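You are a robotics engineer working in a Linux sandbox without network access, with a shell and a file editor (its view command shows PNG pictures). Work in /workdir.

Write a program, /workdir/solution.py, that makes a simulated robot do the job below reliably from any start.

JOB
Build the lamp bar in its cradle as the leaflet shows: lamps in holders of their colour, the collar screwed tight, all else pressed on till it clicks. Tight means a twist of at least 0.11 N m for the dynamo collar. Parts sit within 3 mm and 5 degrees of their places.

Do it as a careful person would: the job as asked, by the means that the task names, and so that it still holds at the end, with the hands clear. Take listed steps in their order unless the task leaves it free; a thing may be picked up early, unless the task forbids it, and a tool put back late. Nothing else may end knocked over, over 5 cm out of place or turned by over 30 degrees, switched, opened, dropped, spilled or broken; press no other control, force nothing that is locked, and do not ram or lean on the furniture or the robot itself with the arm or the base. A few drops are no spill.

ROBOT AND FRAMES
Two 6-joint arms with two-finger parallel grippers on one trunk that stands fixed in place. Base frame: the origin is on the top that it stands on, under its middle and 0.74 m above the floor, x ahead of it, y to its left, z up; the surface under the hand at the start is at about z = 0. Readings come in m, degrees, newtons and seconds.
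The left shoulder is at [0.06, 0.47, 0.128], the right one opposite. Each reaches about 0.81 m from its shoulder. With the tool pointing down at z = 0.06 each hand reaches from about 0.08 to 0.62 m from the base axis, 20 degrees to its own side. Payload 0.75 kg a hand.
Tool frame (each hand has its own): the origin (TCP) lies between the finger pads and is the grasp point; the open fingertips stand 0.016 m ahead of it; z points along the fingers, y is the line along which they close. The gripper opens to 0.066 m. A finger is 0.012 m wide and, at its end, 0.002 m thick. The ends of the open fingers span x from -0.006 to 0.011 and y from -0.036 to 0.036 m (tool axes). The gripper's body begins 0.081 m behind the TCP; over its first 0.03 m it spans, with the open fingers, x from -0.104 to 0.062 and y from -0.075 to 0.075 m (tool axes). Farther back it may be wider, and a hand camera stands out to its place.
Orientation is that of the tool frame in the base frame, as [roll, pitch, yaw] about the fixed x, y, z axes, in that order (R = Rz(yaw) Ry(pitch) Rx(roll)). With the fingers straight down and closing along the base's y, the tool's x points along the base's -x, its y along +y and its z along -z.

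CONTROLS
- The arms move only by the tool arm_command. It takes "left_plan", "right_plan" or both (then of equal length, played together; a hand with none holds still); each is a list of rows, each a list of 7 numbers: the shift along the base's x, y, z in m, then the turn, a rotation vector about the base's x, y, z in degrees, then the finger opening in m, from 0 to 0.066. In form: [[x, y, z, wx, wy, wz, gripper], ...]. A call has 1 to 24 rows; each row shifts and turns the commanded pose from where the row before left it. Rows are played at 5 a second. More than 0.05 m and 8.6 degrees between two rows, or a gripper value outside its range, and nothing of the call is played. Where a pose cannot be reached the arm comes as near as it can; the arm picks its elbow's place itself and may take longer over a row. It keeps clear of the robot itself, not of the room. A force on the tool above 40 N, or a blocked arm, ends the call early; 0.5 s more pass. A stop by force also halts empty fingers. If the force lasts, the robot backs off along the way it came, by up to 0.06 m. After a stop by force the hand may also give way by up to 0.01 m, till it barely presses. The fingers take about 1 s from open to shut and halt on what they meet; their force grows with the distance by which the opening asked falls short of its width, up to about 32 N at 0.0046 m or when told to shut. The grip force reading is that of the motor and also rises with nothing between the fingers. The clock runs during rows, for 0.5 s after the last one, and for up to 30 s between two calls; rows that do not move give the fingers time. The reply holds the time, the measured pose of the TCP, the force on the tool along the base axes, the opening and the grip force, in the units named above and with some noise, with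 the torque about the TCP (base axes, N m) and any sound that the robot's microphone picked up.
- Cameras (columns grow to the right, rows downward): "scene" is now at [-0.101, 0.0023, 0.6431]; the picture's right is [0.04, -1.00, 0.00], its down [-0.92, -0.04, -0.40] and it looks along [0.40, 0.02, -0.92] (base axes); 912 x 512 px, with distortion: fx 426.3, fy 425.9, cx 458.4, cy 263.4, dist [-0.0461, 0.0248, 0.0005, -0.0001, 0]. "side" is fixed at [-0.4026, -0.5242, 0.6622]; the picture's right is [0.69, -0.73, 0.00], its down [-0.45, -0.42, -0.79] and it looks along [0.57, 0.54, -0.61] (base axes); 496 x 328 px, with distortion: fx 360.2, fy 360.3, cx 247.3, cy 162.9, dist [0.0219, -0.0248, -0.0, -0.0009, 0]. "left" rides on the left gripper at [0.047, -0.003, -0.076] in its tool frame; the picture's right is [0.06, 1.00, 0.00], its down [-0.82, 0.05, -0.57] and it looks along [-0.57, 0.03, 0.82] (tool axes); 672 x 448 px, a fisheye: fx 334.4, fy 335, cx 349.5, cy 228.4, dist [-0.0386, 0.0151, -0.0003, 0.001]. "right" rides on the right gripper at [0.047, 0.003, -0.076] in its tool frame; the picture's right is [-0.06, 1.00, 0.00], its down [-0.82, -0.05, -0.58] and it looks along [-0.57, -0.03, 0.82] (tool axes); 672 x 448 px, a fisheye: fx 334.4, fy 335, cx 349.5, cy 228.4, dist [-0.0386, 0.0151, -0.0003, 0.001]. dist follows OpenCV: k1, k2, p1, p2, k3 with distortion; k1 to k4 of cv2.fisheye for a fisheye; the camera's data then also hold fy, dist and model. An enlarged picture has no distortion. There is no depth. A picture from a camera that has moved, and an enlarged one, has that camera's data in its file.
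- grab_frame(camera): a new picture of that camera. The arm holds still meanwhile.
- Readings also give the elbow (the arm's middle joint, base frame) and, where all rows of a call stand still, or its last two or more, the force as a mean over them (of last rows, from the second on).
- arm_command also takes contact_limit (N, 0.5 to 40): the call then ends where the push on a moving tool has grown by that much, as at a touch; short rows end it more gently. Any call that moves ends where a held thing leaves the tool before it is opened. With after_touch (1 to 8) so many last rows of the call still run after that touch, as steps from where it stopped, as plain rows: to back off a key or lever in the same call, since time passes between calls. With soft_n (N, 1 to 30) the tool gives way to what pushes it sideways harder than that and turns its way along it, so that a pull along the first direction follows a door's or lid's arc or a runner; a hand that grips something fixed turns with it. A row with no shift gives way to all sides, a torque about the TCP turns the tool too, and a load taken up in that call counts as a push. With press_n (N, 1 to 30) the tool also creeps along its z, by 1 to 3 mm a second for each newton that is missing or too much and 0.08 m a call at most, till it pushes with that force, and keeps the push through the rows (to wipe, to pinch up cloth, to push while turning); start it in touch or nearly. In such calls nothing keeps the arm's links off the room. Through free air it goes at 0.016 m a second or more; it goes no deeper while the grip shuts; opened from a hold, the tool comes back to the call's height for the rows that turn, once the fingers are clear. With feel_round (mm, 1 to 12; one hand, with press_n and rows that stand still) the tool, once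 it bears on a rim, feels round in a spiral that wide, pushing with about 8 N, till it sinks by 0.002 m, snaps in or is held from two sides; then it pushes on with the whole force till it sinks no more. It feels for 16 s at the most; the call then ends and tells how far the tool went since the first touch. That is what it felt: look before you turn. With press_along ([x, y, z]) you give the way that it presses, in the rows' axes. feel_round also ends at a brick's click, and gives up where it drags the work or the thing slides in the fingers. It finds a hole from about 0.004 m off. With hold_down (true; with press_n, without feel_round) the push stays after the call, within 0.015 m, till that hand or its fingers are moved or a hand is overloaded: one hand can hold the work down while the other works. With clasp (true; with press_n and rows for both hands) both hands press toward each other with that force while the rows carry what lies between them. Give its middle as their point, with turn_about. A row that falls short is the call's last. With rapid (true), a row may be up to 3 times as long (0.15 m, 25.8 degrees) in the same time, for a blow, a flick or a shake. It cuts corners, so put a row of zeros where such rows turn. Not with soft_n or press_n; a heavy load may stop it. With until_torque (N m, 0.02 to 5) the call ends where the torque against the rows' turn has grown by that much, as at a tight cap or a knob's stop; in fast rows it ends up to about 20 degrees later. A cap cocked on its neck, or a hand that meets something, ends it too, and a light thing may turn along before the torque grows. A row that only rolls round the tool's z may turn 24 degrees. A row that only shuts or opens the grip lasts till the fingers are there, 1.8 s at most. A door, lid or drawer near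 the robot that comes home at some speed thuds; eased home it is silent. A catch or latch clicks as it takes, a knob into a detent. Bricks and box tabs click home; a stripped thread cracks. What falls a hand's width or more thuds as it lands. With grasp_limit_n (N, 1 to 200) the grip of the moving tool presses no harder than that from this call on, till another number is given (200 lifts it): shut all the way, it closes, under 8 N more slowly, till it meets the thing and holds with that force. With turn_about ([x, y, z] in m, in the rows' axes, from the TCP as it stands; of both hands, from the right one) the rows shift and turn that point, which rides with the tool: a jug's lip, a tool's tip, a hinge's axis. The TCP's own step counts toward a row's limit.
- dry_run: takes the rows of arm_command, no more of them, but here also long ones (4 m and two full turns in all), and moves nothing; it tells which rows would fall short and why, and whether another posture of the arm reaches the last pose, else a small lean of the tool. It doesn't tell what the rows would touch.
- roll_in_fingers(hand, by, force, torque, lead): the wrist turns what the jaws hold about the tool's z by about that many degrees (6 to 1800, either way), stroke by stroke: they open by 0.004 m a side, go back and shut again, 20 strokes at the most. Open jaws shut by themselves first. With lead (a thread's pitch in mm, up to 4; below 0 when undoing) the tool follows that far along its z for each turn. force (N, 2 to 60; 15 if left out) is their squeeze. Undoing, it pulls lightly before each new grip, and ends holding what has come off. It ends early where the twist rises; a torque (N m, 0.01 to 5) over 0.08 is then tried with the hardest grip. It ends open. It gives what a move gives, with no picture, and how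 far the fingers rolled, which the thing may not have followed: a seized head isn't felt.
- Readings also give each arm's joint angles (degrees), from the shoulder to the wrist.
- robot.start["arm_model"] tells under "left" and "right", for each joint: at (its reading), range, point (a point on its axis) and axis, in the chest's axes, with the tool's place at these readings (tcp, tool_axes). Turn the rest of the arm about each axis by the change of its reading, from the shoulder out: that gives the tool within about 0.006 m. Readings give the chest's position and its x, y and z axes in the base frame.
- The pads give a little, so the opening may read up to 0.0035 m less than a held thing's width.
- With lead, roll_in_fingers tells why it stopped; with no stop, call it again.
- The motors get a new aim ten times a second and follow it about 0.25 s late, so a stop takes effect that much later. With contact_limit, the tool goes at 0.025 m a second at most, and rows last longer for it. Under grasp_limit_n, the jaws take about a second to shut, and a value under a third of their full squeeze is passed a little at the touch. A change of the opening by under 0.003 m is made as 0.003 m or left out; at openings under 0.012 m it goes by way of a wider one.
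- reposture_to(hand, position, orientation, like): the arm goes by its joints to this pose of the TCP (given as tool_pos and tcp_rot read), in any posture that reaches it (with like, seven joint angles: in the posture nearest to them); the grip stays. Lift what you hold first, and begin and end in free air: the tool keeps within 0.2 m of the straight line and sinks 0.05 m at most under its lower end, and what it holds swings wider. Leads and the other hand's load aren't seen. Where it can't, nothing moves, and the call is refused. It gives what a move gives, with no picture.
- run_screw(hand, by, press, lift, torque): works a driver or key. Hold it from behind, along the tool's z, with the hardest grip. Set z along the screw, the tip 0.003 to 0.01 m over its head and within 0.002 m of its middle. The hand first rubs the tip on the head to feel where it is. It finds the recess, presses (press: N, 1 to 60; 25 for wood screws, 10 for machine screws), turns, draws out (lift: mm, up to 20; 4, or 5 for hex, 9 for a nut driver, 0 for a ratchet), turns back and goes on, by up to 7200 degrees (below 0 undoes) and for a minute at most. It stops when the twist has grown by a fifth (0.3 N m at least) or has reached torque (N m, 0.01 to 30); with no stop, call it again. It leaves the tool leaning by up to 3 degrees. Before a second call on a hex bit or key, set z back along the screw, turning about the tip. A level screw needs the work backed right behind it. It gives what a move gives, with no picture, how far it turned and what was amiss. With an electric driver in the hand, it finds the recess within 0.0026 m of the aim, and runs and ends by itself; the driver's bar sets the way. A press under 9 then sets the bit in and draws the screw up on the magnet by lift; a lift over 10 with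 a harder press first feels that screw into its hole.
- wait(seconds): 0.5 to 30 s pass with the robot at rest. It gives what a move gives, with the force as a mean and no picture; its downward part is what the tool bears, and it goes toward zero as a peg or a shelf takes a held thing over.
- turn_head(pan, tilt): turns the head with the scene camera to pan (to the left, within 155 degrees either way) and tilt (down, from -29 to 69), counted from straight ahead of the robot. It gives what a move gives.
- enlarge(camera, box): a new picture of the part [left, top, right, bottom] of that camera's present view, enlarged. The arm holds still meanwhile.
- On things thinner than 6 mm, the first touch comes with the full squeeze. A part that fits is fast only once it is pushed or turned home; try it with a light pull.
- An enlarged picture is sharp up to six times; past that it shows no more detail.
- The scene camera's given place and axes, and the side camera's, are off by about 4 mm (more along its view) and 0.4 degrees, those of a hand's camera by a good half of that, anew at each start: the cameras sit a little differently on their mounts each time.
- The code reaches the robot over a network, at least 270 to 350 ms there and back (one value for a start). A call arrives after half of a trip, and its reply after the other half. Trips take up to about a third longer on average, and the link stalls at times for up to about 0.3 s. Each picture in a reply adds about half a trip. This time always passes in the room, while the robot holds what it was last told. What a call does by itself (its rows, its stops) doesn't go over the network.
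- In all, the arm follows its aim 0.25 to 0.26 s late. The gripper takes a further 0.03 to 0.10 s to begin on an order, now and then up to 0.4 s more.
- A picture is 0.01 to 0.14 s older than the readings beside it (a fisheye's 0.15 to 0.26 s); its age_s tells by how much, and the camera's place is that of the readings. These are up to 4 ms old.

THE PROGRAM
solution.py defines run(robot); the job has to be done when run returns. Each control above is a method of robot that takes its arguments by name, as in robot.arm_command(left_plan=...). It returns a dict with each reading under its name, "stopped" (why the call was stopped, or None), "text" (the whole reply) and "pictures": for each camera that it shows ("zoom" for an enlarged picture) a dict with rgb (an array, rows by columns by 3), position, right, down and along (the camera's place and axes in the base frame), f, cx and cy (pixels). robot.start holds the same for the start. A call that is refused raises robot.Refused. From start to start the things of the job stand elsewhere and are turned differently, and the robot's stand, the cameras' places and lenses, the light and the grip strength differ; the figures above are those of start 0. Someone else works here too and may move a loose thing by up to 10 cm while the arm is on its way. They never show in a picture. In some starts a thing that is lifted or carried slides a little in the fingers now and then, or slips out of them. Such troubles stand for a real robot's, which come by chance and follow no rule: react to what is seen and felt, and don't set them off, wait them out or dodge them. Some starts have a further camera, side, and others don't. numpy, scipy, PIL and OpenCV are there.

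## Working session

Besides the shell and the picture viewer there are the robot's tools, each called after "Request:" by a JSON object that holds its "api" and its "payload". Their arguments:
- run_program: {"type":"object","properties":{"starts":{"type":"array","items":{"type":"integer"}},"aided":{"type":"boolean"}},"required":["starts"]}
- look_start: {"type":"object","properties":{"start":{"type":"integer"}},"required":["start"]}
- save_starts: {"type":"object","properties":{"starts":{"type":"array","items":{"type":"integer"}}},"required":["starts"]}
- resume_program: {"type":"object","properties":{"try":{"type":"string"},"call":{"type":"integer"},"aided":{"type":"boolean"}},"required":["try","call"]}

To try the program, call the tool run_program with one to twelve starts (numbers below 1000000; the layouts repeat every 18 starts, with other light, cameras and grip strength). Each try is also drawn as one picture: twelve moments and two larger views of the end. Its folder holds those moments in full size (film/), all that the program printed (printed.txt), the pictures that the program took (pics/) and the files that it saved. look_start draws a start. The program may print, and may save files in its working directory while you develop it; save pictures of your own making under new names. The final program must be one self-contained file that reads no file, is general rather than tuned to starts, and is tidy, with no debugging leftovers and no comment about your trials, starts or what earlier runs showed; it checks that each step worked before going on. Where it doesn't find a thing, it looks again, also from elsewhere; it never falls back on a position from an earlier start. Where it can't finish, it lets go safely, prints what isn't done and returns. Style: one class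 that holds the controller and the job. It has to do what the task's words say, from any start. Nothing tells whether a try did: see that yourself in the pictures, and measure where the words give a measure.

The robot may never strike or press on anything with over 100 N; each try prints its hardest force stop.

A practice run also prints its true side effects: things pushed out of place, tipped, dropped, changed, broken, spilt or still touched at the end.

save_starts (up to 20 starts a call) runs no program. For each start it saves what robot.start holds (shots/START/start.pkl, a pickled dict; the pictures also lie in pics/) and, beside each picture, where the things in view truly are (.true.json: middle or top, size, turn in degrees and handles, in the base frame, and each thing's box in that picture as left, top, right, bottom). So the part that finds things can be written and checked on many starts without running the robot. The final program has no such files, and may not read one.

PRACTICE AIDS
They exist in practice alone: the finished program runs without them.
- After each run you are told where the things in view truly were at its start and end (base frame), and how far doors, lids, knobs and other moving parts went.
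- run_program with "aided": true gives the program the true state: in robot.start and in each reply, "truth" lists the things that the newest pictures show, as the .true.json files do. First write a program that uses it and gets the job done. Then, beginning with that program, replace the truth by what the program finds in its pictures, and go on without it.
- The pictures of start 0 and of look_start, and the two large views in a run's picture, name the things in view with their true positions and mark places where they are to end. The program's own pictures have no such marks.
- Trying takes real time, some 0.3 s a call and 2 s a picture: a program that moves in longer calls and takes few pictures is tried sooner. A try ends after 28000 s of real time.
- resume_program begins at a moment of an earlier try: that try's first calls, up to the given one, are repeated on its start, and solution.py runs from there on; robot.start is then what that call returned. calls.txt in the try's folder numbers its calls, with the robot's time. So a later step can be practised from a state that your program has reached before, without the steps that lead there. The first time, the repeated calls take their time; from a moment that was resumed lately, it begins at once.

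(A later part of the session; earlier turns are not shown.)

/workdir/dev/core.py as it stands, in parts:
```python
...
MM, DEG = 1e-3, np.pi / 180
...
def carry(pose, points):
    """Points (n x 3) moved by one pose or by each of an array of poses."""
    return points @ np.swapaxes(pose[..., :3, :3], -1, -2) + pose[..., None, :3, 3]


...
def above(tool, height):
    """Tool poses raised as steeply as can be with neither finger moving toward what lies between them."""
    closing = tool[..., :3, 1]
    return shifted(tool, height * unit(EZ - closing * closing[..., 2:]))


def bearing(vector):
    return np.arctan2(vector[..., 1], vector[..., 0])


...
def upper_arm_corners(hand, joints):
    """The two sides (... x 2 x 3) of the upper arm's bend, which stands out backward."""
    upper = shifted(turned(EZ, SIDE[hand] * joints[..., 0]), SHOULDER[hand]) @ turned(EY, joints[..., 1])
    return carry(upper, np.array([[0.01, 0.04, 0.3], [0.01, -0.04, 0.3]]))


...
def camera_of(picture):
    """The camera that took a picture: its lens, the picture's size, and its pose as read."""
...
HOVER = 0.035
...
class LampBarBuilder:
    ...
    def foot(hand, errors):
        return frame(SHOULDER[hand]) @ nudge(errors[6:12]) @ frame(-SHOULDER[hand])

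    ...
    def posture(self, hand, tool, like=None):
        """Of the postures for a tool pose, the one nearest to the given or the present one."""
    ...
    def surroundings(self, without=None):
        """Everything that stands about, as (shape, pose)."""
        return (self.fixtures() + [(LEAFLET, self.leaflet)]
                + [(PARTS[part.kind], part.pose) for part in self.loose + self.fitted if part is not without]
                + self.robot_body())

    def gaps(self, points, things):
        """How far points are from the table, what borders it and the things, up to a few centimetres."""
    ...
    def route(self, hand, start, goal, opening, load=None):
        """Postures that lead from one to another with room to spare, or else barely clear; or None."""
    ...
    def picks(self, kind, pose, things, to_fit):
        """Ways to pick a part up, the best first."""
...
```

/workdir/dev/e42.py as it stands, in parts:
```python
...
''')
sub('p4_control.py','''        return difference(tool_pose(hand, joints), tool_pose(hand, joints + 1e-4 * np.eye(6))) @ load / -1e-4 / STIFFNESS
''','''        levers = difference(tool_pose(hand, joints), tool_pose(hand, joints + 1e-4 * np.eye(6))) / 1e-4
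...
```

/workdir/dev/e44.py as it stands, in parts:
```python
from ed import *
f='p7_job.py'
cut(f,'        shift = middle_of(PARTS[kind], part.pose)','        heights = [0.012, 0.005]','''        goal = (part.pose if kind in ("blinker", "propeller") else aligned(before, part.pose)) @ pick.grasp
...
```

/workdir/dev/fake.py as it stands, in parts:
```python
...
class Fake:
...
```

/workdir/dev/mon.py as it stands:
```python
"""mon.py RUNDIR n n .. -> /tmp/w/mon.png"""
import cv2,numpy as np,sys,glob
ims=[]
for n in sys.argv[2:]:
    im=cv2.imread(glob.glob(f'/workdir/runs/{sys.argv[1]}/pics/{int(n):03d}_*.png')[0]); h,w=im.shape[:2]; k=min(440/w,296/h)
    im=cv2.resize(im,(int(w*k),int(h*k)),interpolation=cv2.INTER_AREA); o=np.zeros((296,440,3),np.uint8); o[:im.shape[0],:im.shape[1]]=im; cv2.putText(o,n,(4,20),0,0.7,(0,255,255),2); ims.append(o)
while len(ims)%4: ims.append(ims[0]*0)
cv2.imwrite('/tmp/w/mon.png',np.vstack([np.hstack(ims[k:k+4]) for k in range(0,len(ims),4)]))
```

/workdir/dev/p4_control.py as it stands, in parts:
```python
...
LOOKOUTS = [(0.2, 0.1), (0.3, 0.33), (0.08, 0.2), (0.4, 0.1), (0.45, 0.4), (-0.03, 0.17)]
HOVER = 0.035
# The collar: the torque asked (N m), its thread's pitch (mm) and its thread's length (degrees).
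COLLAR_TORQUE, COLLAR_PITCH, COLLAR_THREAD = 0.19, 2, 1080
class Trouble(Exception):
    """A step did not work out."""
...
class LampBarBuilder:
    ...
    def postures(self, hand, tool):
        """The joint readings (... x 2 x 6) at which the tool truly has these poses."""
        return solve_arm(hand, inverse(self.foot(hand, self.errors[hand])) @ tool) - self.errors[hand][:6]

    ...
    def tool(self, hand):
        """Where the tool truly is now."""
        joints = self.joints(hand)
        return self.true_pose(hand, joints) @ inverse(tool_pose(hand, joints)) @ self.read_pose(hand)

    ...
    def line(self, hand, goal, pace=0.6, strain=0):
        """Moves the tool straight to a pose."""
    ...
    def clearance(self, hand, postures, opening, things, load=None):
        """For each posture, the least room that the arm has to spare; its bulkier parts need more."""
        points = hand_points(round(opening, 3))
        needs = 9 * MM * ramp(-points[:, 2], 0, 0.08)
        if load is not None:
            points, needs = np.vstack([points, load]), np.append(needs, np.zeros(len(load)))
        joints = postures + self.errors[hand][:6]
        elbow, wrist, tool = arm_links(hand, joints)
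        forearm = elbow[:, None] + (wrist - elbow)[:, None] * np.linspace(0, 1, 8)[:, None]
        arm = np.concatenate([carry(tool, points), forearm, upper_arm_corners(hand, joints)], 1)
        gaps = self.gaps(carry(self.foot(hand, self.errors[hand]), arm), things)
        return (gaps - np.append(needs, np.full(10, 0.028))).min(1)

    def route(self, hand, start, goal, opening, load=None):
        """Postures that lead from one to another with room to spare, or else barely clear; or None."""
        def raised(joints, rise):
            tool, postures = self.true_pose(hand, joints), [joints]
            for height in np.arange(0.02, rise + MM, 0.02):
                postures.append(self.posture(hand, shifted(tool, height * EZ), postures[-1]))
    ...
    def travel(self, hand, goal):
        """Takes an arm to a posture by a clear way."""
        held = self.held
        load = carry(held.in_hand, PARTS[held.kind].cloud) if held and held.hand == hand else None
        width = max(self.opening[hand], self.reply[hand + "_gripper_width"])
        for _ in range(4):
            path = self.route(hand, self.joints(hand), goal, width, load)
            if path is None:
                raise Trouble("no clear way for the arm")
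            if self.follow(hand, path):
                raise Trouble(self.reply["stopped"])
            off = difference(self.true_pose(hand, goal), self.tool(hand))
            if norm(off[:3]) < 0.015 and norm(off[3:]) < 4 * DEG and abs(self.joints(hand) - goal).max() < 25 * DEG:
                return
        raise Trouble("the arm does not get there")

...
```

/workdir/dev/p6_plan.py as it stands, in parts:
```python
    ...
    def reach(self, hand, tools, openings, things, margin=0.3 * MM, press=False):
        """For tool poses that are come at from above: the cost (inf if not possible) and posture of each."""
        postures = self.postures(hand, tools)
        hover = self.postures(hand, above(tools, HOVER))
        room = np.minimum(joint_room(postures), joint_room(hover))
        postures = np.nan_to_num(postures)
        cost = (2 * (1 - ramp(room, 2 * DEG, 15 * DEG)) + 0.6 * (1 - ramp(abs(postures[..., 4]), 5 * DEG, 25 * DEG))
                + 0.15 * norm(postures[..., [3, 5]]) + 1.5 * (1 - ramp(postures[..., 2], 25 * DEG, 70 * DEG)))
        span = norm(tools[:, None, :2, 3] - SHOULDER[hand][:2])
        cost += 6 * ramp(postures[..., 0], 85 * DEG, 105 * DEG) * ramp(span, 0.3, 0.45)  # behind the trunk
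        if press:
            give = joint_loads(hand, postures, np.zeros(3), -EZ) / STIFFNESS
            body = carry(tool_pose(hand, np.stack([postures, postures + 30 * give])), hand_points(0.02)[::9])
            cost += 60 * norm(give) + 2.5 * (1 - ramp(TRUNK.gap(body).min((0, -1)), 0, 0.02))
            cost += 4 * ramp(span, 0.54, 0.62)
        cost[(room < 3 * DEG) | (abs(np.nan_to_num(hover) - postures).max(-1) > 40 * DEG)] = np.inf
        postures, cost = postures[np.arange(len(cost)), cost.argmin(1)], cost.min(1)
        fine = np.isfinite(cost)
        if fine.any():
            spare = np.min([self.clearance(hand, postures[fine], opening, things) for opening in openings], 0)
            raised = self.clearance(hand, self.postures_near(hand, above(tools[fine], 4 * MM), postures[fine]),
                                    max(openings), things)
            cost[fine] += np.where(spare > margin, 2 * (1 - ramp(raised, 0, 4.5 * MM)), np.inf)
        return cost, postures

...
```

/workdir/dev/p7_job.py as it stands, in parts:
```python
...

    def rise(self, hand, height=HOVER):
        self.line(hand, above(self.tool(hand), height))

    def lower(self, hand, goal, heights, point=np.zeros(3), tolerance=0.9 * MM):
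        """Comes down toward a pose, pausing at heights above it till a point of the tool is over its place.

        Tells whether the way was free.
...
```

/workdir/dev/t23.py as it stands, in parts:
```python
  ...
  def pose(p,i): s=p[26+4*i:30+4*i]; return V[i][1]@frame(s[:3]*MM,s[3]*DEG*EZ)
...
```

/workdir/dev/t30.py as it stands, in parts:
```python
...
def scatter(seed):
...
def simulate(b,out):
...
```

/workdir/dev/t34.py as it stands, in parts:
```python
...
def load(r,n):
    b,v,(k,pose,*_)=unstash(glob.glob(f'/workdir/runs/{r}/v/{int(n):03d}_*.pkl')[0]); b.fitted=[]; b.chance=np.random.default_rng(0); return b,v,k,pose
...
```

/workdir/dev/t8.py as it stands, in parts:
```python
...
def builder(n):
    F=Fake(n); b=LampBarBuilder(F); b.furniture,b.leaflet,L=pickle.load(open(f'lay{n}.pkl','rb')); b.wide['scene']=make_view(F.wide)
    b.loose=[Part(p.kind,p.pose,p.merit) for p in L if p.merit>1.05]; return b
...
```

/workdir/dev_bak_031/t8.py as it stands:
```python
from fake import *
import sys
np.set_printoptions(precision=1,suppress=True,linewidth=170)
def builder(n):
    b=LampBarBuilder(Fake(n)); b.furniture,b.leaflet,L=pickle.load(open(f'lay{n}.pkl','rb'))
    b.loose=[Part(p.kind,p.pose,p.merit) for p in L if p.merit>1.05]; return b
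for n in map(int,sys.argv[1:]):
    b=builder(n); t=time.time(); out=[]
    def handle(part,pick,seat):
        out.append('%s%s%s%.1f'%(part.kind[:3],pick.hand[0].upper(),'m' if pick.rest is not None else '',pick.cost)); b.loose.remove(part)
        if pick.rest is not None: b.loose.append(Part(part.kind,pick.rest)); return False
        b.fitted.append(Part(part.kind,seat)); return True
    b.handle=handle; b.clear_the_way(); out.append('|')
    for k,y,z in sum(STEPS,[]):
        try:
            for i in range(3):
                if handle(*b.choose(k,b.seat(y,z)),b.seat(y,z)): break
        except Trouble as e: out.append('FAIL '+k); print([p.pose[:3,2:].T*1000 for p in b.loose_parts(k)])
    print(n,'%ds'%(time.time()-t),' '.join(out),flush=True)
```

```bash
cd /workdir/dev; export OMP_NUM_THREADS=1; cat > t38.py <<'E'
from fake import *
import sys
np.set_printoptions(precision=1,suppress=True,linewidth=200)
def arm_room(b,h,q):
    c=upper_arm_corners(h,q); return b.gaps(c.reshape(-1,3),[]).reshape(-1,2).min(1)
for n in map(int,sys.argv[1:]):
    b=LampBarBuilder(Fake(n)); b.wide['scene']=camera_of(b.robot.wide); b.furniture,b.leaflet,b.loose=pickle.load(open(f'lay{n}.pkl','rb'))
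    print(n,'bar',b.furniture['bar'][:2,3]*1000,bearing(b.furniture['bar'][:3,0])/DEG, 'parked room',arm_room(b,'left',b.PARKED)*1000,arm_room(b,'left',b.TUCKED)*1000)
    for p in b.loose:
        if p.pose[1,3]<0.2 or p.pose[0,3]>0.2: continue
        print(p.kind,p.pose[:3,3]*1000)
        for to_fit in True,False:
          for pick in [k for k in b.picks(p.kind,p.pose,b.surroundings(without=p),to_fit) if k.hand=='left'][:4]:
            hov=b.posture('left',above(p.pose@pick.grasp,HOVER),pick.posture)
            print('  ',to_fit,round(pick.cost,2),pick.posture/DEG,hov/DEG,arm_room(b,'left',np.array([pick.posture,hov]))*1000)
E
python t38.py 8; grep -n -i "blocked\|stopped" ../runs/03*/trace.txt ../runs/04*/trace.txt | grep -i "upper" | cut -c1-220 | head
```

```text
8 bar [122.5 -14.9] 0.4519006919639533 parked room [78.3] [75.9]
lens [124.5 222.   12.1]
   True 1.39 [ 95.1  14.9 120.7 -23.4  71.5  -2.3] [ 96.5  10.  119.6 -22.   77.4  -3.7] [207.4 181.2]
   True 1.74 [ 94.9  14.  121.5 156.6 -71.5  -2.4] [ 96.4   9.  120.4 157.9 -77.5  -3.8] [202.7 176.4]
   True 1.79 [ 95.6  19.4 116.5 156.6 -79.4  -1.7] [ 96.9  14.6 115.7 157.7 -84.9  -3. ] [229.  203.9]
   True 2.17 [ 95.7  20.4 115.6 -23.4  79.3  -1.6] [ 97.   15.5 114.9 -22.3  84.8  -2.9] [233.6 208.6]
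   False 0.43 [ 77.8  -1.1 135.   -0.1  46.2 -36.4] [ 77.8  -6.1 132.2  -0.1  54.  -36.4] [120.5  95. ]
   False 0.47 [ 47.6  -2.3 157.2  85.9  40.5  36.7] [ 47.6 -12.1 155.4  73.   42.7  54. ] [96.4 58.4]
   False 0.48 [ 70.   -6.7 143.4  18.8  33.9 -59. ] [ 70.  -12.5 140.4  15.5  42.4 -54.8] [87.7 59.2]
   False 0.49 [ 48.6  -3.1 156.8 -94.6 -40.2  38.7] [  48.6  -12.7  154.9 -107.6  -42.4   55.8] [93.6 55.9]
green lamp [ 41.6 201.8   7. ]
   True 1.05 [110.1  15.4 119.3 -19.5  70.6 -28.2] [110.1  10.9 117.5 -18.9  76.6 -30.4] [194.4 172.8]
   True 1.18 [112.3  20.2 115.6 -22.2  77.4 -25.2] [112.3  15.6 114.2 -21.8  82.9 -27.5] [213.2 192.4]
   True 1.21 [114.   24.7 112.2 -24.1  83.2 -23.2] [114.   20.  111.2 -23.9  88.3 -25.5] [230.3 210.2]
   True 1.36 [109.6  14.6 120.  -19.7  70.7 151.4] [109.6  10.1 118.1 -19.   76.7 149.2] [191.1 169.4]
   False 0.59 [ 95.4  -0.2 134.4  -0.1  45.8 -53.4] [ 95.4  -5.2 131.6  -0.1  53.6 -53.4] [129.3 103.3]
   False 0.6 [103.6   6.4 127.3 -12.6  57.6 -37.4] [103.6   1.7 124.9 -11.8  64.6 -39.1] [156.9 133.4]
   False 0.71 [ 85.2  -3.9 140.5  21.7  38.7 -80.1] [ 85.2  -9.5 137.6  18.5  46.7 -75.9] [111.  82.]
   False 0.72 [109.5  14.9 120.2 -19.8  70.2 -28.5] [109.5  10.3 118.4 -19.1  76.2 -30.7] [192.4 170.5]
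yellow lamp [ 70.7 284.2   7. ]
   False 0.46 [ 86.7 -16.8 152.2  -0.   44.5   0.7] [ 86.7 -23.3 148.6  -0.   54.6   0.7] [45.4 13.2]
   False 0.5 [ 86.5  -5.2 142.4   0.2  57.7   0.4] [ 86.5 -11.  139.5   0.2  66.4   0.5] [105.2  75.1]
   False 0.64 [ 86.4   6.4 133.4   0.2  70.1   0.3] [ 86.4   0.9 131.4   0.2  77.7   0.3] [165.6 136.9]
   False 1.57 [ 69.8 -13.8 151.2  19.4  48.4 -29.9] [ 67.2 -19.6 147.5  16.8  58.1 -28.4] [53.  24.9]
../runs/039_start10/trace.txt:360:lens: stopped in row 9 (left hand): the arm was blocked (upper arm on something outside); the commanded pose is now the measured one
../runs/039_start8/trace.txt:171:red lamp: stopped in row 24 (left hand): the arm was blocked (upper arm on something outside); the commanded pose is now the measured one
../runs/039_start8/trace.txt:184:red lamp: stopped in row 4 (left hand): the arm was blocked (upper arm on something outside); the commanded pose is now the measured one
../runs/039_start8/trace.txt:223:yellow lamp: stopped in row 2 (left hand): the arm was blocked (upper arm on something outside); the commanded pose is now the measured one
../runs/039_start8/trace.txt:424:lens: stopped in row 3 (left hand): the arm was blocked (upper arm on something outside); the commanded pose is now the measured one
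../runs/039_start8/trace.txt:442:lens: stopped in row 3 (left hand): the arm was blocked (upper arm on something outside); the commanded pose is now the measured one
../runs/039_start8/trace.txt:477:lens: stopped in row 4 (left hand): the arm was blocked (upper arm on something outside); the commanded pose is now the measured one
```

```bash
cd /workdir/dev; export OMP_NUM_THREADS=1; cat > t39.py <<'E'
from exp import *
import glob
def load(f):
    with open(f,'rb') as h:
        while True:
            try: yield pickle.load(h)
            except Exception: return
for run in '039_start8','039_start10':
    n,d,_=pickle.load(open(sorted(glob.glob(f'/workdir/runs/{run}/s*.ck'))[-1],'rb'))
    b=LampBarBuilder.__new__(LampBarBuilder); b.__dict__.update(d)
    print(run,b.furniture['bar'][:2,3]*1000,bearing(b.furniture['bar'][:3,0])/DEG,b.errors['left'][:6]/DEG)
    for rec in load(f'/workdir/runs/{run}/log.pkl'):
        r=rec[3]
        if 'upper arm' in str(r.get('stopped')):
            q=np.delete(r['left_joint angles'],2)*DEG
            c=carry(b.foot('left',b.errors['left']),upper_arm_corners('left',q+b.errors['left'][:6]))
            print(rec[0],q/DEG,b.gaps(c,[])*1000,r['left_force'])
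E
python t39.py
```

```text
039_start8 [122.03 -14.93] 0.5140776890991023 [-0.42  0.88 -0.01 -0.35  0.92 -0.61]
34 [ 57.6 -22.7 126.2  23.1  50.1 102.4] [16.31 59.09] [3.1, -2.8, -0.5]
240 [ 83.6 -22.5 146.1  34.   41.6 104.9] [19.04 27.87] [-0.7, -1.6, 0.2]
242 [ 83.5 -22.5 142.8  30.4  46.8 108.9] [18.99 27.96] [-1.0, -3.3, 1.2]
264 [ 75.4 -22.2 151.5  53.5  37.8  86.3] [17.47 37.54] [1.4, -0.7, 0.3]
266 [ 75.2 -22.2 149.1  51.2  40.9  90.7] [17.42 37.76] [0.5, -0.8, 2.7]
324 [ 86.3 -22.7 146.6   1.   57.7   0.5] [19.52 24.59] [-0.3, -2.9, 0.2]
326 [ 86.2 -22.7 144.    0.7  62.1   0.5] [19.46 24.68] [0.1, -1.1, -0.7]
611 [ 71.3 -22.1 147.5 -37.4  62.4 -91.3] [17.23 42.79] [-0.6, 1.1, 0.9]
613 [ 71.2 -22.2 142.  -35.6  68.3 -95.5] [16.75 42.44] [0.8, -2.0, 1.1]
614 [  71.2  -22.2  138.2  -34.5   73.7 -100.4] [16.75 42.44] [0.9, -2.5, -0.3]
615 [  71.7  -22.2  132.6  -32.8   77.6 -105.2] [16.8  41.84] [0.1, -1.8, 0.8]
648 [ 70.8 -22.2 147.7 -37.6  62.2 -90.1] [16.71 42.93] [0.4, 1.0, 1.2]
650 [ 70.7 -22.2 142.5 -35.9  68.3 -93.5] [16.7  43.06] [0.9, -1.1, 2.4]
651 [ 70.7 -22.2 140.3 -34.9  72.4 -96.9] [16.7  43.06] [2.0, -2.9, -0.5]
652 [ 70.6 -22.2 135.7 -33.7  77.6 -99.5] [16.69 43.18] [-0.6, -2.6, 0.0]
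703 [ 68.9 -22.2 158.  -51.9 -22.2  39.8] [16.6  45.31] [-1.1, 1.2, 0.7]
705 [ 69.3 -22.2 155.8 -62.6 -18.6  51.8] [16.61 44.81] [0.5, -2.0, 0.0]
731 [ 48.3 -24.  150.3  59.6  47.9  75.6] [16.35 69.5 ] [2.2, -1.6, 0.8]
732 [ 48.3 -24.  148.3  56.   50.8  80.9] [16.35 69.5 ] [2.8, -2.6, -1.9]
039_start10 [222.76 -14.  ] 0.18482271277071013 [ 0.37  0.03 -0.12 -1.39 -0.31 -0.45]
498 [  58.1  -22.   155.4  -12.9   19.  -158.8] [17.95 59.54] [1.3, 0.4, -0.3]
500 [  58.   -22.   153.3   -9.5   22.9 -162.4] [17.99 59.7 ] [2.3, -2.1, 0.8]
```

```bash
cd /workdir/dev; grep -n "travel(\|\.follow(\|\.line(\|\.rise(" p5_seeing.py p6_plan.py; grep -n "def calibrate_arm" -A42 p5_seeing.py; grep -n "def search" -A50 p5_seeing.py; cat build.sh final.py ed.py
```

```text
p5_seeing.py:201:                    self.travel(hand, joints)
p5_seeing.py:406:                self.travel(hand, self.posture(hand, tool, self.PARKED))
192:    def calibrate_arm(self, hand):
193-        """Looks at the furniture from postures that differ in every joint."""
194-        side = -SIDE[hand]
195-        for x, y, z, heading, lean, roll in CALIBRATION_POSES:
196-            place = (self.furniture["bar"] @ [x, side * y, z, 1])[:3]
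197-            tool = leaning(place, bearing(SHOULDER[hand] - place) + side * heading * DEG, lean * DEG, side * roll * DEG)
198-            joints = self.postures(hand, tool)[0]
199-            if joint_room(joints) > 2 * DEG and self.clearance(hand, joints[None], 0.066, self.surroundings()) > 0.02:
200-                with suppress(Trouble):
201-                    self.travel(hand, joints)
202-                    self.locate_camera(hand)
203-        self.park(hand)
204-        if len(self.fixes[hand]) < 4:
205-            raise Trouble(f"the {hand} arm could not be calibrated")
206-
207-    # ------------------------------------------------------------ finding the parts
208-
209-    def fixtures(self):
210-        return [(FURNITURE[name], pose) for name, pose in self.furniture.items()]
211-
212-    def supports(self):
213-        """What a loose part may lie on, besides the table."""
214-        return self.fixtures() + [(PARTS[part.kind], part.pose) for part in self.fitted]
215-
216-    def come_to_rest(self, thing, pose, eye):
217-        """Slides a pose along the line of sight till the thing rests on the table or on another support."""
218-        sight = unit(eye - middle_of(thing, pose))
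219-        poses = shifted(pose, np.outer(np.arange(-0.025, 0.045, 0.5 * MM), sight))
220-        points = carry(poses, thing.cloud)
221-        clear = (self.gaps(points, self.supports()).min(1) > -1.2 * MM) & (points[..., 2].min(1) > -0.25 * MM)
222-        return poses[np.argmax(clear)] if clear.any() else pose
223-
224-    def may_lean(self, thing, pose):
225-        """Whether a thing lies so near to an edge of a support that it may be propped up on it."""
226-        feet = (carry(pose, thing.cloud) * [1, 1, 0])[::3, None] + 4 * MM * circle(6)
227-        heights = np.arange(3, 30, 3) * MM
228-        solid = self.gaps(feet.reshape(-1, 1, 3) + heights[:, None] * EZ, self.supports()) < 0
229-        return bool(np.ptp(solid.sum(1)) > 0)
230-
231-    def rest_doubts(self, kind, pose, shift, turn):
232-        """The ways in which a resting part's pose may be off."""
233-        axis, leans = pose[:3, 2], self.may_lean(PARTS[kind], pose)
234-        if abs(axis[2]) > 0.7:
395:    def search(self, kind):
396-        """Looks for a kind of part: again from the head, and then with the hands from all over the table."""
397-        for hand in SIDE:
398-            self.park(hand)
399-        self.survey()
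400-        for (x, y), hand in product(LOOKOUTS, SIDE):
401-            if self.loose_parts(kind):
402-                return
403-            place = np.array([x, -SIDE[hand] * y, 0.2])
404-            with suppress(Trouble):
405-                tool = leaning(place, bearing(SHOULDER[hand] - place), -12 * DEG, 0)
406-                self.travel(hand, self.posture(hand, tool, self.PARKED))
407-                self.survey(hand, 1.05)
408-            self.park(hand)
409-        if not self.loose_parts(kind):
410-            self.survey(least=0.9)
411-        if not self.loose_parts(kind):
412-            raise Trouble(f"no {kind} is to be found")
413-
cd /workdir/dev; cat p[0-9]_*.py > core.py
"""Writes the self-contained program: core.py without its trace calls."""
import ast,sys
src=open('/workdir/dev/core.py').read(); L=src.split('\n'); drop=set()
for n in ast.walk(ast.parse(src)):
    if isinstance(n,ast.Expr) and 'self.trace(' in ast.unparse(n): drop|=set(range(n.lineno-1,n.end_lineno))
    if isinstance(n,ast.FunctionDef) and n.name=='trace': drop|=set(range(n.lineno-2,n.end_lineno))
out='\n'.join(l for i,l in enumerate(L) if i not in drop); compile(out,'s','exec')
assert 'trace' not in out
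open(sys.argv[1],'w').write(out)
for i,l in enumerate(out.split('\n')):
    if len(l)>120: print('long',i+1,len(l),l.strip()[:70])
def sub(f,a,b,n=1):
    s=open(f).read(); assert s.count(a)>=1,(f,a); open(f,'w').write(s.replace(a,b) if n==0 else s.replace(a,b,n))
def cut(f,a,b,new):
    s=open(f).read(); i=s.index(a); j=s.index(b,i); open(f,'w').write(s[:i]+new+s[j:])
```

```bash
cd /workdir/dev; export OMP_NUM_THREADS=1; cp -r /workdir/dev /workdir/dev_bak_049; cat t30.py; python - <<'E'
import sys; sys.path.insert(0,'/workdir/dev'); from ed import *
f='p4_control.py'
sub(f,'''        arm = np.concatenate([carry(tool, points), forearm, upper_arm_corners(hand, joints)], 1)
        gaps = self.gaps(carry(self.foot(hand, self.errors[hand]), arm), things)
        return (gaps - np.append(needs, np.full(10, 0.028))).min(1)
''','''        arm = np.concatenate([carry(tool, points), forearm, upper_arm_corners(hand, joints)], 1)
        gaps = self.gaps(carry(self.foot(hand, self.errors[hand]), arm), things)
        return (gaps - np.append(needs, np.full(10, ARM_MARGIN))).min(1)

    def back_room(self, hand, postures):
        """How much room the upper arm, which swings back as the hand rises, has to spare from the walls."""
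        corners = upper_arm_corners(hand, np.nan_to_num(postures + self.errors[hand][:6]))
        return self.gaps(carry(self.foot(hand, self.errors[hand]), corners), []).min(-1) - ARM_MARGIN
''')
sub(f,'HOVER = 0.035\n','HOVER, ARM_MARGIN = 0.035, 0.028\n')
sub(f,'''            if path is None:
                raise Trouble("no clear way for the arm")''','''            if path is None or self.back_room(hand, goal) < -3 * MM:
                raise Trouble("no clear way for the arm")''')
f='p6_plan.py'
sub(f,'''        cost[(room < 3 * DEG) | (abs(np.nan_to_num(hover) - postures).max(-1) > 40 * DEG)] = np.inf
''','''        cost[(room < 3 * DEG) | (abs(np.nan_to_num(hover) - postures).max(-1) > 40 * DEG)] = np.inf
        cost[self.back_room(hand, hover) < 0.012] = np.inf
''')
f='p7_job.py'
sub(f,'''    def rise(self, hand, height=HOVER):
        self.line(hand, above(self.tool(hand), height))
''','''    def rise(self, hand, height=HOVER):
        """Lifts the hand by a height, or as far as its upper arm has room for."""
        tools = above(self.tool(hand), np.linspace(height, 0, 12, endpoint=False)[:, None])
        room = self.back_room(hand, self.postures(hand, tools)[:, 0])
        self.line(hand, tools[np.minimum(room, 0).argmax()])
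''')
E
sh build.sh; python t38.py 8 | tail -5
```

```text
from t8 import *
def scatter(seed):
    r=np.random.default_rng(seed); b=builder(seed%18); bar=b.furniture['bar']
    to=np.array([r.choice([.12,.17,.22,.27]),r.choice([-.014,.036]),0]); d=(to-bar[:3,3])*[1,1,0]
    b.furniture={k:shifted(p,d) for k,p in b.furniture.items()}; b.leaflet=shifted(b.leaflet,d)
    old=b.loose; b.loose=[]
    for p in old: p.pose=shifted(p.pose,d)
    for i,p in enumerate(old):
        th=PARTS[p.kind]; m=middle_of(th,p.pose); flat=abs(p.pose[2,2])<0.03 or p.pose[2,2]>0.99
        things=b.surroundings()+[(PARTS[q.kind],q.pose) for q in old[i+1:]]
        def ok(pose):
            mm=middle_of(th,pose); pts=carry(pose,th.cloud)+1.5*MM*EZ
            return b.gaps(pts,things).min()>0 and min(norm(mm[:2]-SHOULDER[h][:2]) for h in SIDE)>0.15 and norm(mm[:2])>0.1
        for k in range(200):
            if not flat and ok(p.pose): break
            pose=moved(p.pose,np.zeros(6)); pose=frame(m+np.append(r.normal(0,.006+.0004*k,2),0))@turned(EZ,r.uniform(0,6.28))@frame(-m)@p.pose
            if ok(pose) and (carry(pose,th.hull)[:,2].min()<2*MM or b.gaps(middle_of(th,pose)[None]*[1,1,0]+3*MM*EZ,b.fixtures())[0]<0): p.pose=pose; break
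        b.loose.append(p)
    return b
def simulate(b,out):
    at={h:b.PARKED for h in SIDE}; b.joints=lambda h:at[h]
    def go(h,goal,opening,load=None):
        if b.route(h,at[h],goal,opening,load) is None: raise Trouble('route')
        at[h]=goal
    def handle(part,pick,seat):
        h=pick.hand; part.failures+=1
        for o in SIDE.keys()-{h}:
            if at[o] is not b.PARKED: go(o,b.PARKED,0.03)
        go(h,b.posture(h,above(part.pose@pick.grasp,HOVER),pick.posture),pick.opening)
        ex=round((pick.opening-b.pinch_width(part.kind,pick.grasp))/MM); b.loose.remove(part); load=carry(inverse(pick.grasp),PARTS[part.kind].cloud); w=b.pinch_width(part.kind,pick.grasp)
        try:
            if pick.rest is not None: go(h,b.posture(h,above(pick.rest@pick.grasp,HOVER),pick.rest_posture),w,load)
            else:
                c,pl,q=b.fits(part.kind,h,pick.grasp,seat,b.surroundings(),-MM); i=np.argmin(c+0.1*norm(q-at[h]))
                go(h,b.posture(h,above(pl[i]@pick.grasp,(STAGES[part.kind][0]+11)*MM),q[i]),w,load)
        except Trouble: b.loose.append(part); raise Trouble('carry')
        if pick.cost>5.5: out.append('%s%s%s%s%s%.1f'%(part.kind[:3],h[0].upper(),'m' if pick.rest is not None else 's','E'*int(abs(pick.grasp[2,1])>.7),{16:'',9:"'",5:'"'}[ex],pick.cost))
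        if pick.rest is not None: b.loose.append(Part(part.kind,pick.rest))
        else: b.fitted.append(Part(part.kind,seat))
    def start_over(kind,seat,t):
        b.restlessness+=0.3; out.append(f'[{kind[:3]} {str(t)[:6]}]')
        for h in SIDE: at[h]=b.PARKED
    b.handle=handle; b.start_over=start_over; b.screw_tight=lambda *a:None
    b.clear_the_way()
    for k,y,z in sum(STEPS,[]):
        try: b.install(k,b.seat(y,z))
        except Trouble as e:
            out.append(f'FAIL {k} '+str([np.round(p.pose[:3,2:].T*1000).tolist() for p in b.loose_parts(k)])); b.fitted.append(Part(k,b.seat(y,z))); b.loose=[p for p in b.loose if p.failures<3]; break
if __name__=='__main__':
  for n in range(*map(int,sys.argv[1:])):
    b=scatter(n); t=time.time(); out=[]; simulate(b,out)
    print(n,np.round(b.furniture['bar'][:2,3]*1000),'%ds'%(time.time()-t),' '.join(out),flush=True)
yellow lamp [ 70.7 284.2   7. ]
   False 0.5 [ 86.5  -5.2 142.4   0.2  57.7   0.4] [ 86.5 -11.  139.5   0.2  66.4   0.5] [105.2  75.1]
   False 0.64 [ 86.4   6.4 133.4   0.2  70.1   0.3] [ 86.4   0.9 131.4   0.2  77.7   0.3] [165.6 136.9]
   False 2.17 [117.5  -4.8 148.2 -30.5  57.3 -37.1] [117.5 -11.9 145.7 -27.9  65.7 -42.4] [92.4 60. ]
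   False 2.18 [ 55.6  -5.2 148.7  31.   56.9  37.7] [ 55.6 -12.3 146.2  28.4  65.3  43.1] [87.9 57.2]
```

```bash
cd /workdir/dev; export OMP_NUM_THREADS=1; nproc; cat t8.py | head -20; cat > t40.py <<'E'
from t30 import *
def watch(b):
    b.low=1; route=b.route
    def r(h,start,goal,opening,load=None):
        c=route(h,start,goal,opening,load)
        if c is not None:
            cs=[start]+list(c); path=np.vstack([np.linspace(a,z,12) for a,z in zip(cs,cs[1:])]); b.low=min(b.low,b.back_room(h,path).min())
        return c
    b.route=r
for n in range(*map(int,sys.argv[1:])):
    b=builder(n) if n<18 else scatter(n); watch(b); t=time.time(); out=[]; simulate(b,out)
    print(n,np.round(b.furniture['bar'][:2,3]*1000),'%ds'%(time.time()-t),'back %.0f'%(b.low*1000),' '.join(out),flush=True)
E
for k in 0 1 2 3; do timeout 560 python t40.py $k 44 4 > /tmp/w/p$k.txt 2>&1 & done; wait; cat /tmp/w/p[0-3].txt | sort -n
```

```text
1
from fake import *
import sys
np.set_printoptions(precision=1,suppress=True,linewidth=170)
def builder(n):
    F=Fake(n); b=LampBarBuilder(F); b.furniture,b.leaflet,L=pickle.load(open(f'lay{n}.pkl','rb')); b.wide['scene']=make_view(F.wide)
    b.loose=[Part(p.kind,p.pose,p.merit) for p in L if p.merit>1.05]; return b
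if __name__=='__main__':
  for n in map(int,sys.argv[1:]):
    b=builder(n); t=time.time(); out=[]
    def handle(part,pick,seat):
        ex=round((pick.opening-b.pinch_width(part.kind,pick.grasp))/MM)
        out.append('%s%s%s%s%s%.1f'%(part.kind[:3],pick.hand[0].upper(),'m' if pick.rest is not None else 'st'[int(pick.grasp[2,0]>0.1)],'E'*int(abs(pick.grasp[2,1])>.7),{16:'',9:"'",5:'"'}[ex],pick.cost)); b.loose.remove(part)
        if pick.rest is not None: b.loose.append(Part(part.kind,pick.rest)); return False
        b.fitted.append(Part(part.kind,seat)); return True
    b.handle=handle; b.clear_the_way(); out.append('|')
    for k,y,z in sum(STEPS,[]):
        try:
            for i in range(4):
                if handle(*b.choose(k,b.seat(y,z)),b.seat(y,z)): break
            else: out.append('LOOP')
0 [173.  34.] 152s back 33 
1 [273.  39.] 160s back 36 
2 [274.  37.] 258s back 41 bliRmE5.8
3 [268.  35.] 264s back 44 
4 [169.  39.] 125s back 27 
5 [272.  32.] 259s back 31 
6 [115.  -8.] 181s back 17 greLs6.1 redLm8.2 redRm6.3
8 [122. -15.] 141s back 13 yelLm6.6 yelLs5.5
```

```bash
cd /workdir/dev; export OMP_NUM_THREADS=1; timeout 570 sh -c 'python t40.py 7 8; python t40.py 9 18'
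```

```text
7 [276.  39.] 129s back 40 
9 [270.  36.] 125s back 32 yelLm"5.6
10 [224. -14.] 78s back 13 
11 [270.  41.] 109s back 27 
```

```bash
cd /workdir; for d in runs/048_start* runs/049_start*; do n=$(grep -vc "is built" $d/printed.txt); [ $n -gt 0 ] && echo "== $d" && grep -v "is built" $d/printed.txt | cut -c1-130; done; cd dev; python - <<'E'
from fake import *
print([(n,np.round(pickle.load(open(f'lay{n}.pkl','rb'))[0]['bar'][:2,3]*1000).tolist()) for n in range(18)])
E
```

```text
== runs/048_start122
blinker: the blinker is not where it was
== runs/048_start123
dynamo: stopped in row 8 (right hand): the held thing left the tool; the commanded pose is now the measured one
== runs/048_start125
green lamp: the green lamp is not where it was
lens: the arm does not get there
== runs/048_start126
cap: the cap is not where it was
== runs/048_start128
green lamp: the green lamp is not where it was
lens: stopped in row 16 (left hand): the held thing left the tool; the commanded pose is now the measured one
== runs/048_start129
dynamo: the dynamo is not where it was
== runs/048_start130
dynamo: the dynamo cannot be fitted as it is held
dynamo: the dynamo cannot be fitted as it is held
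dynamo: the dynamo cannot be fitted as it is held
green lamp: the green lamp is not where it was
== runs/048_start132
green lamp: the green lamp is not where it was
== runs/048_start133
collar: the collar is not where it was
== runs/049_start134
dynamo: the dynamo cannot be fitted as it is held
yellow lamp: stopped in row 20 (left hand): the arm was blocked (upper arm on something outside); the commanded pose is now the me
== runs/049_start135
collar: the collar is not where it was
yellow lamp: the yellow lamp slipped out of the fingers
== runs/049_start139
yellow lamp: the yellow lamp is not where it was
== runs/049_start152
dynamo: the hand does not get down to the dynamo
yellow lamp: stopped in row 7 (left hand): the arm was blocked (upper arm on something outside); the commanded pose is now the mea
yellow lamp: stopped in row 20 (left hand): the arm was blocked (upper arm on something outside); the commanded pose is now the me
== runs/049_start153
dynamo: the dynamo is not between the fingers as it should be
dynamo: the dynamo is not between the fingers as it should be
== runs/049_start155
dynamo: the dynamo cannot be fitted as it is held
[(0, [173.0, 34.0]), (1, [273.0, 39.0]), (2, [274.0, 37.0]), (3, [268.0, 35.0]), (4, [169.0, 39.0]), (5, [272.0, 32.0]), (6, [115.0, -8.0]), (7, [276.0, 39.0]), (8, [122.0, -15.0]), (9, [270.0, 36.0]), (10, [224.0, -14.0]), (11, [270.0, 41.0]), (12, [277.0, 39.0]), (13, [223.0, -16.0]), (14, [270.0, 34.0]), (15, [220.0, -16.0]), (16, [225.0, -12.0]), (17, [171.0, 33.0])]
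```

```bash
cd /workdir/dev; ls ../runs/049_start152/pics/*.json | sed 's/.*\///' | awk -F_ '$1>55 && $1<190' | tr '\n' ' '; echo; ls ../runs/049_start153/pics/*.json | sed 's/.*\///' | awk -F_ '$1>55 && $1<230' | tr '\n' ' '; python - <<'E'
from fake import *
np.set_printoptions(precision=2,suppress=True)
for n in 8,9,11,4:
    f,l,L=pickle.load(open(f'lay{n}.pkl','rb'))
    print(n,[(p.pose[:3,3]*1000,p.pose[:3,2]) for p in L if p.kind=='dynamo'])
E
```

```text
057_right.json 061_right.json 065_right.json 071_zoom.json 089_zoom.json 106_zoom.json 108_zoom.json 121_scene.json 122_zoom.json 123_zoom.json 124_zoom.json 125_zoom.json 126_zoom.json 127_zoom.json 128_zoom.json 129_scene.json 132_zoom.json 149_zoom.json 162_zoom.json 164_zoom.json 165_zoom.json 166_right.json 187_zoom.json 
058_right.json 061_right.json 063_right.json 067_right.json 071_right.json 077_zoom.json 089_scene.json 090_zoom.json 091_zoom.json 092_zoom.json 093_zoom.json 094_zoom.json 095_zoom.json 096_zoom.json 097_scene.json 099_zoom.json 111_scene.json 112_zoom.json 113_zoom.json 114_zoom.json 115_zoom.json 116_zoom.json 117_zoom.json 118_zoom.json 119_scene.json 120_zoom.json 122_zoom.json 132_zoom.json 137_zoom.json 138_zoom.json 139_left.json 161_zoom.json 168_zoom.json 169_zoom.json 170_right.json 228_zoom.json 8 [(array([187.65, -38.27,  12.06]), array([-0.28, -0.96,  0.04]))]
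9 [(array([441.33, -33.75,  11.82]), array([0.17, 0.99, 0.  ]))]
11 [(array([300.5 , 263.61,  11.77]), array([ 0.59,  0.8 , -0.  ]))]
4 [(array([216.94, -21.05,  15.4 ]), array([ 0.41, -0.9 , -0.11]))]
```

```bash
cd /workdir/dev; python mon.py 049_start153 77 99 122 132 && cp /tmp/w/mon.png /tmp/w/a.png; python mon.py 049_start152 71 89 106 132 && python - <<'E'
import cv2,numpy as np
cv2.imwrite('/tmp/w/mon.png',np.vstack([cv2.imread('/tmp/w/a.png'),cv2.imread('/tmp/w/mon.png')]))
E
```

```text
(no output)
```

View /tmp/w/mon.png

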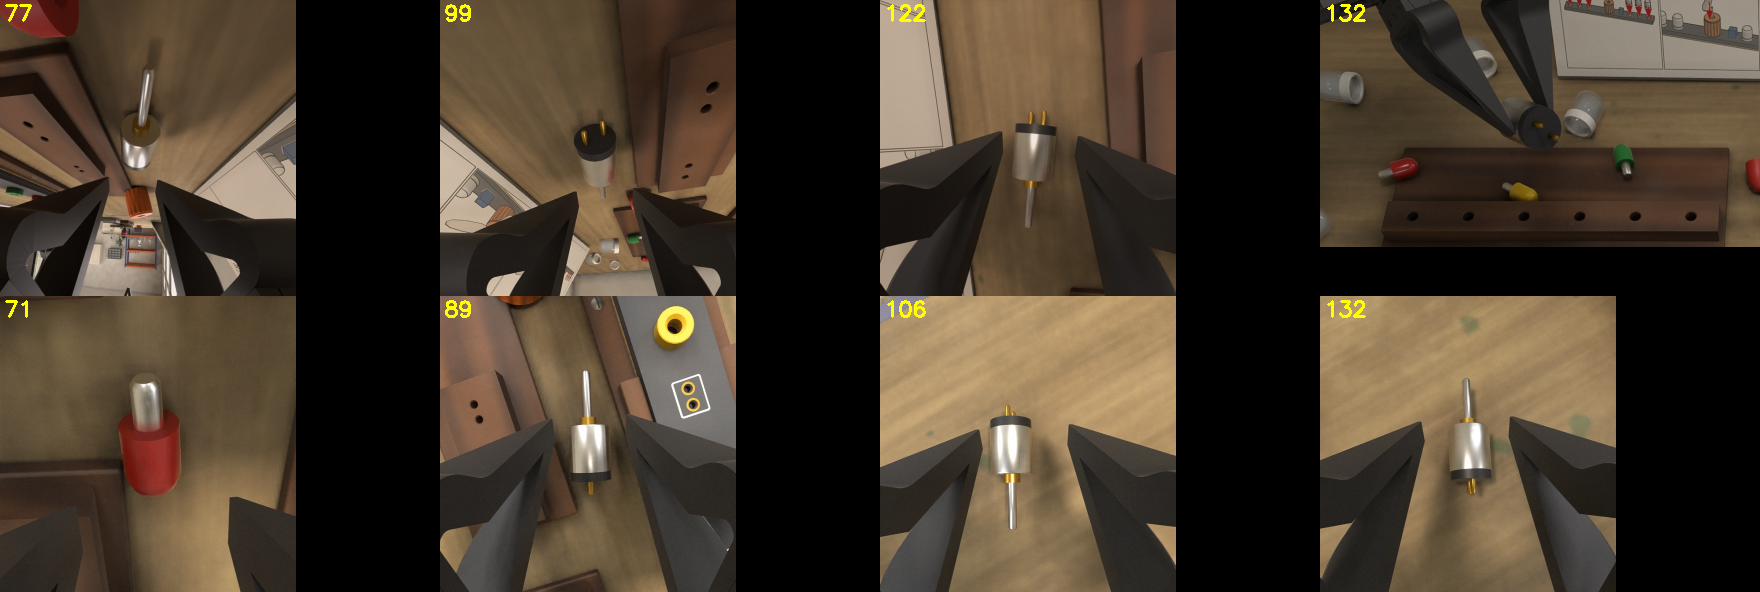

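```bash
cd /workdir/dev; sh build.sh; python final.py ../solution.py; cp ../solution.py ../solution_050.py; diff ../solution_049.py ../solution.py
```

```text
768c768
< HOVER = 0.035
---
> HOVER, ARM_MARGIN = 0.035, 0.028
989c989,994
<         return (gaps - np.append(needs, np.full(10, 0.028))).min(1)
---
>         return (gaps - np.append(needs, np.full(10, ARM_MARGIN))).min(1)
> 
>     def back_room(self, hand, postures):
>         """How much room the upper arm, which swings back as the hand rises, has to spare from the walls."""
>         corners = upper_arm_corners(hand, np.nan_to_num(postures + self.errors[hand][:6]))
>         return self.gaps(carry(self.foot(hand, self.errors[hand]), corners), []).min(-1) - ARM_MARGIN
1030c1035
<             if path is None:
---
>             if path is None or self.back_room(hand, goal) < -3 * MM:
1525a1531
>         cost[self.back_room(hand, hover) < 0.012] = np.inf
1681c1687,1690
<         self.line(hand, above(self.tool(hand), height))
---
>         """Lifts the hand by a height, or as far as its upper arm has room for."""
>         tools = above(self.tool(hand), np.linspace(height, 0, 12, endpoint=False)[:, None])
>         room = self.back_room(hand, self.postures(hand, tools)[:, 0])
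>         self.line(hand, tools[np.minimum(room, 0).argmax()])
```

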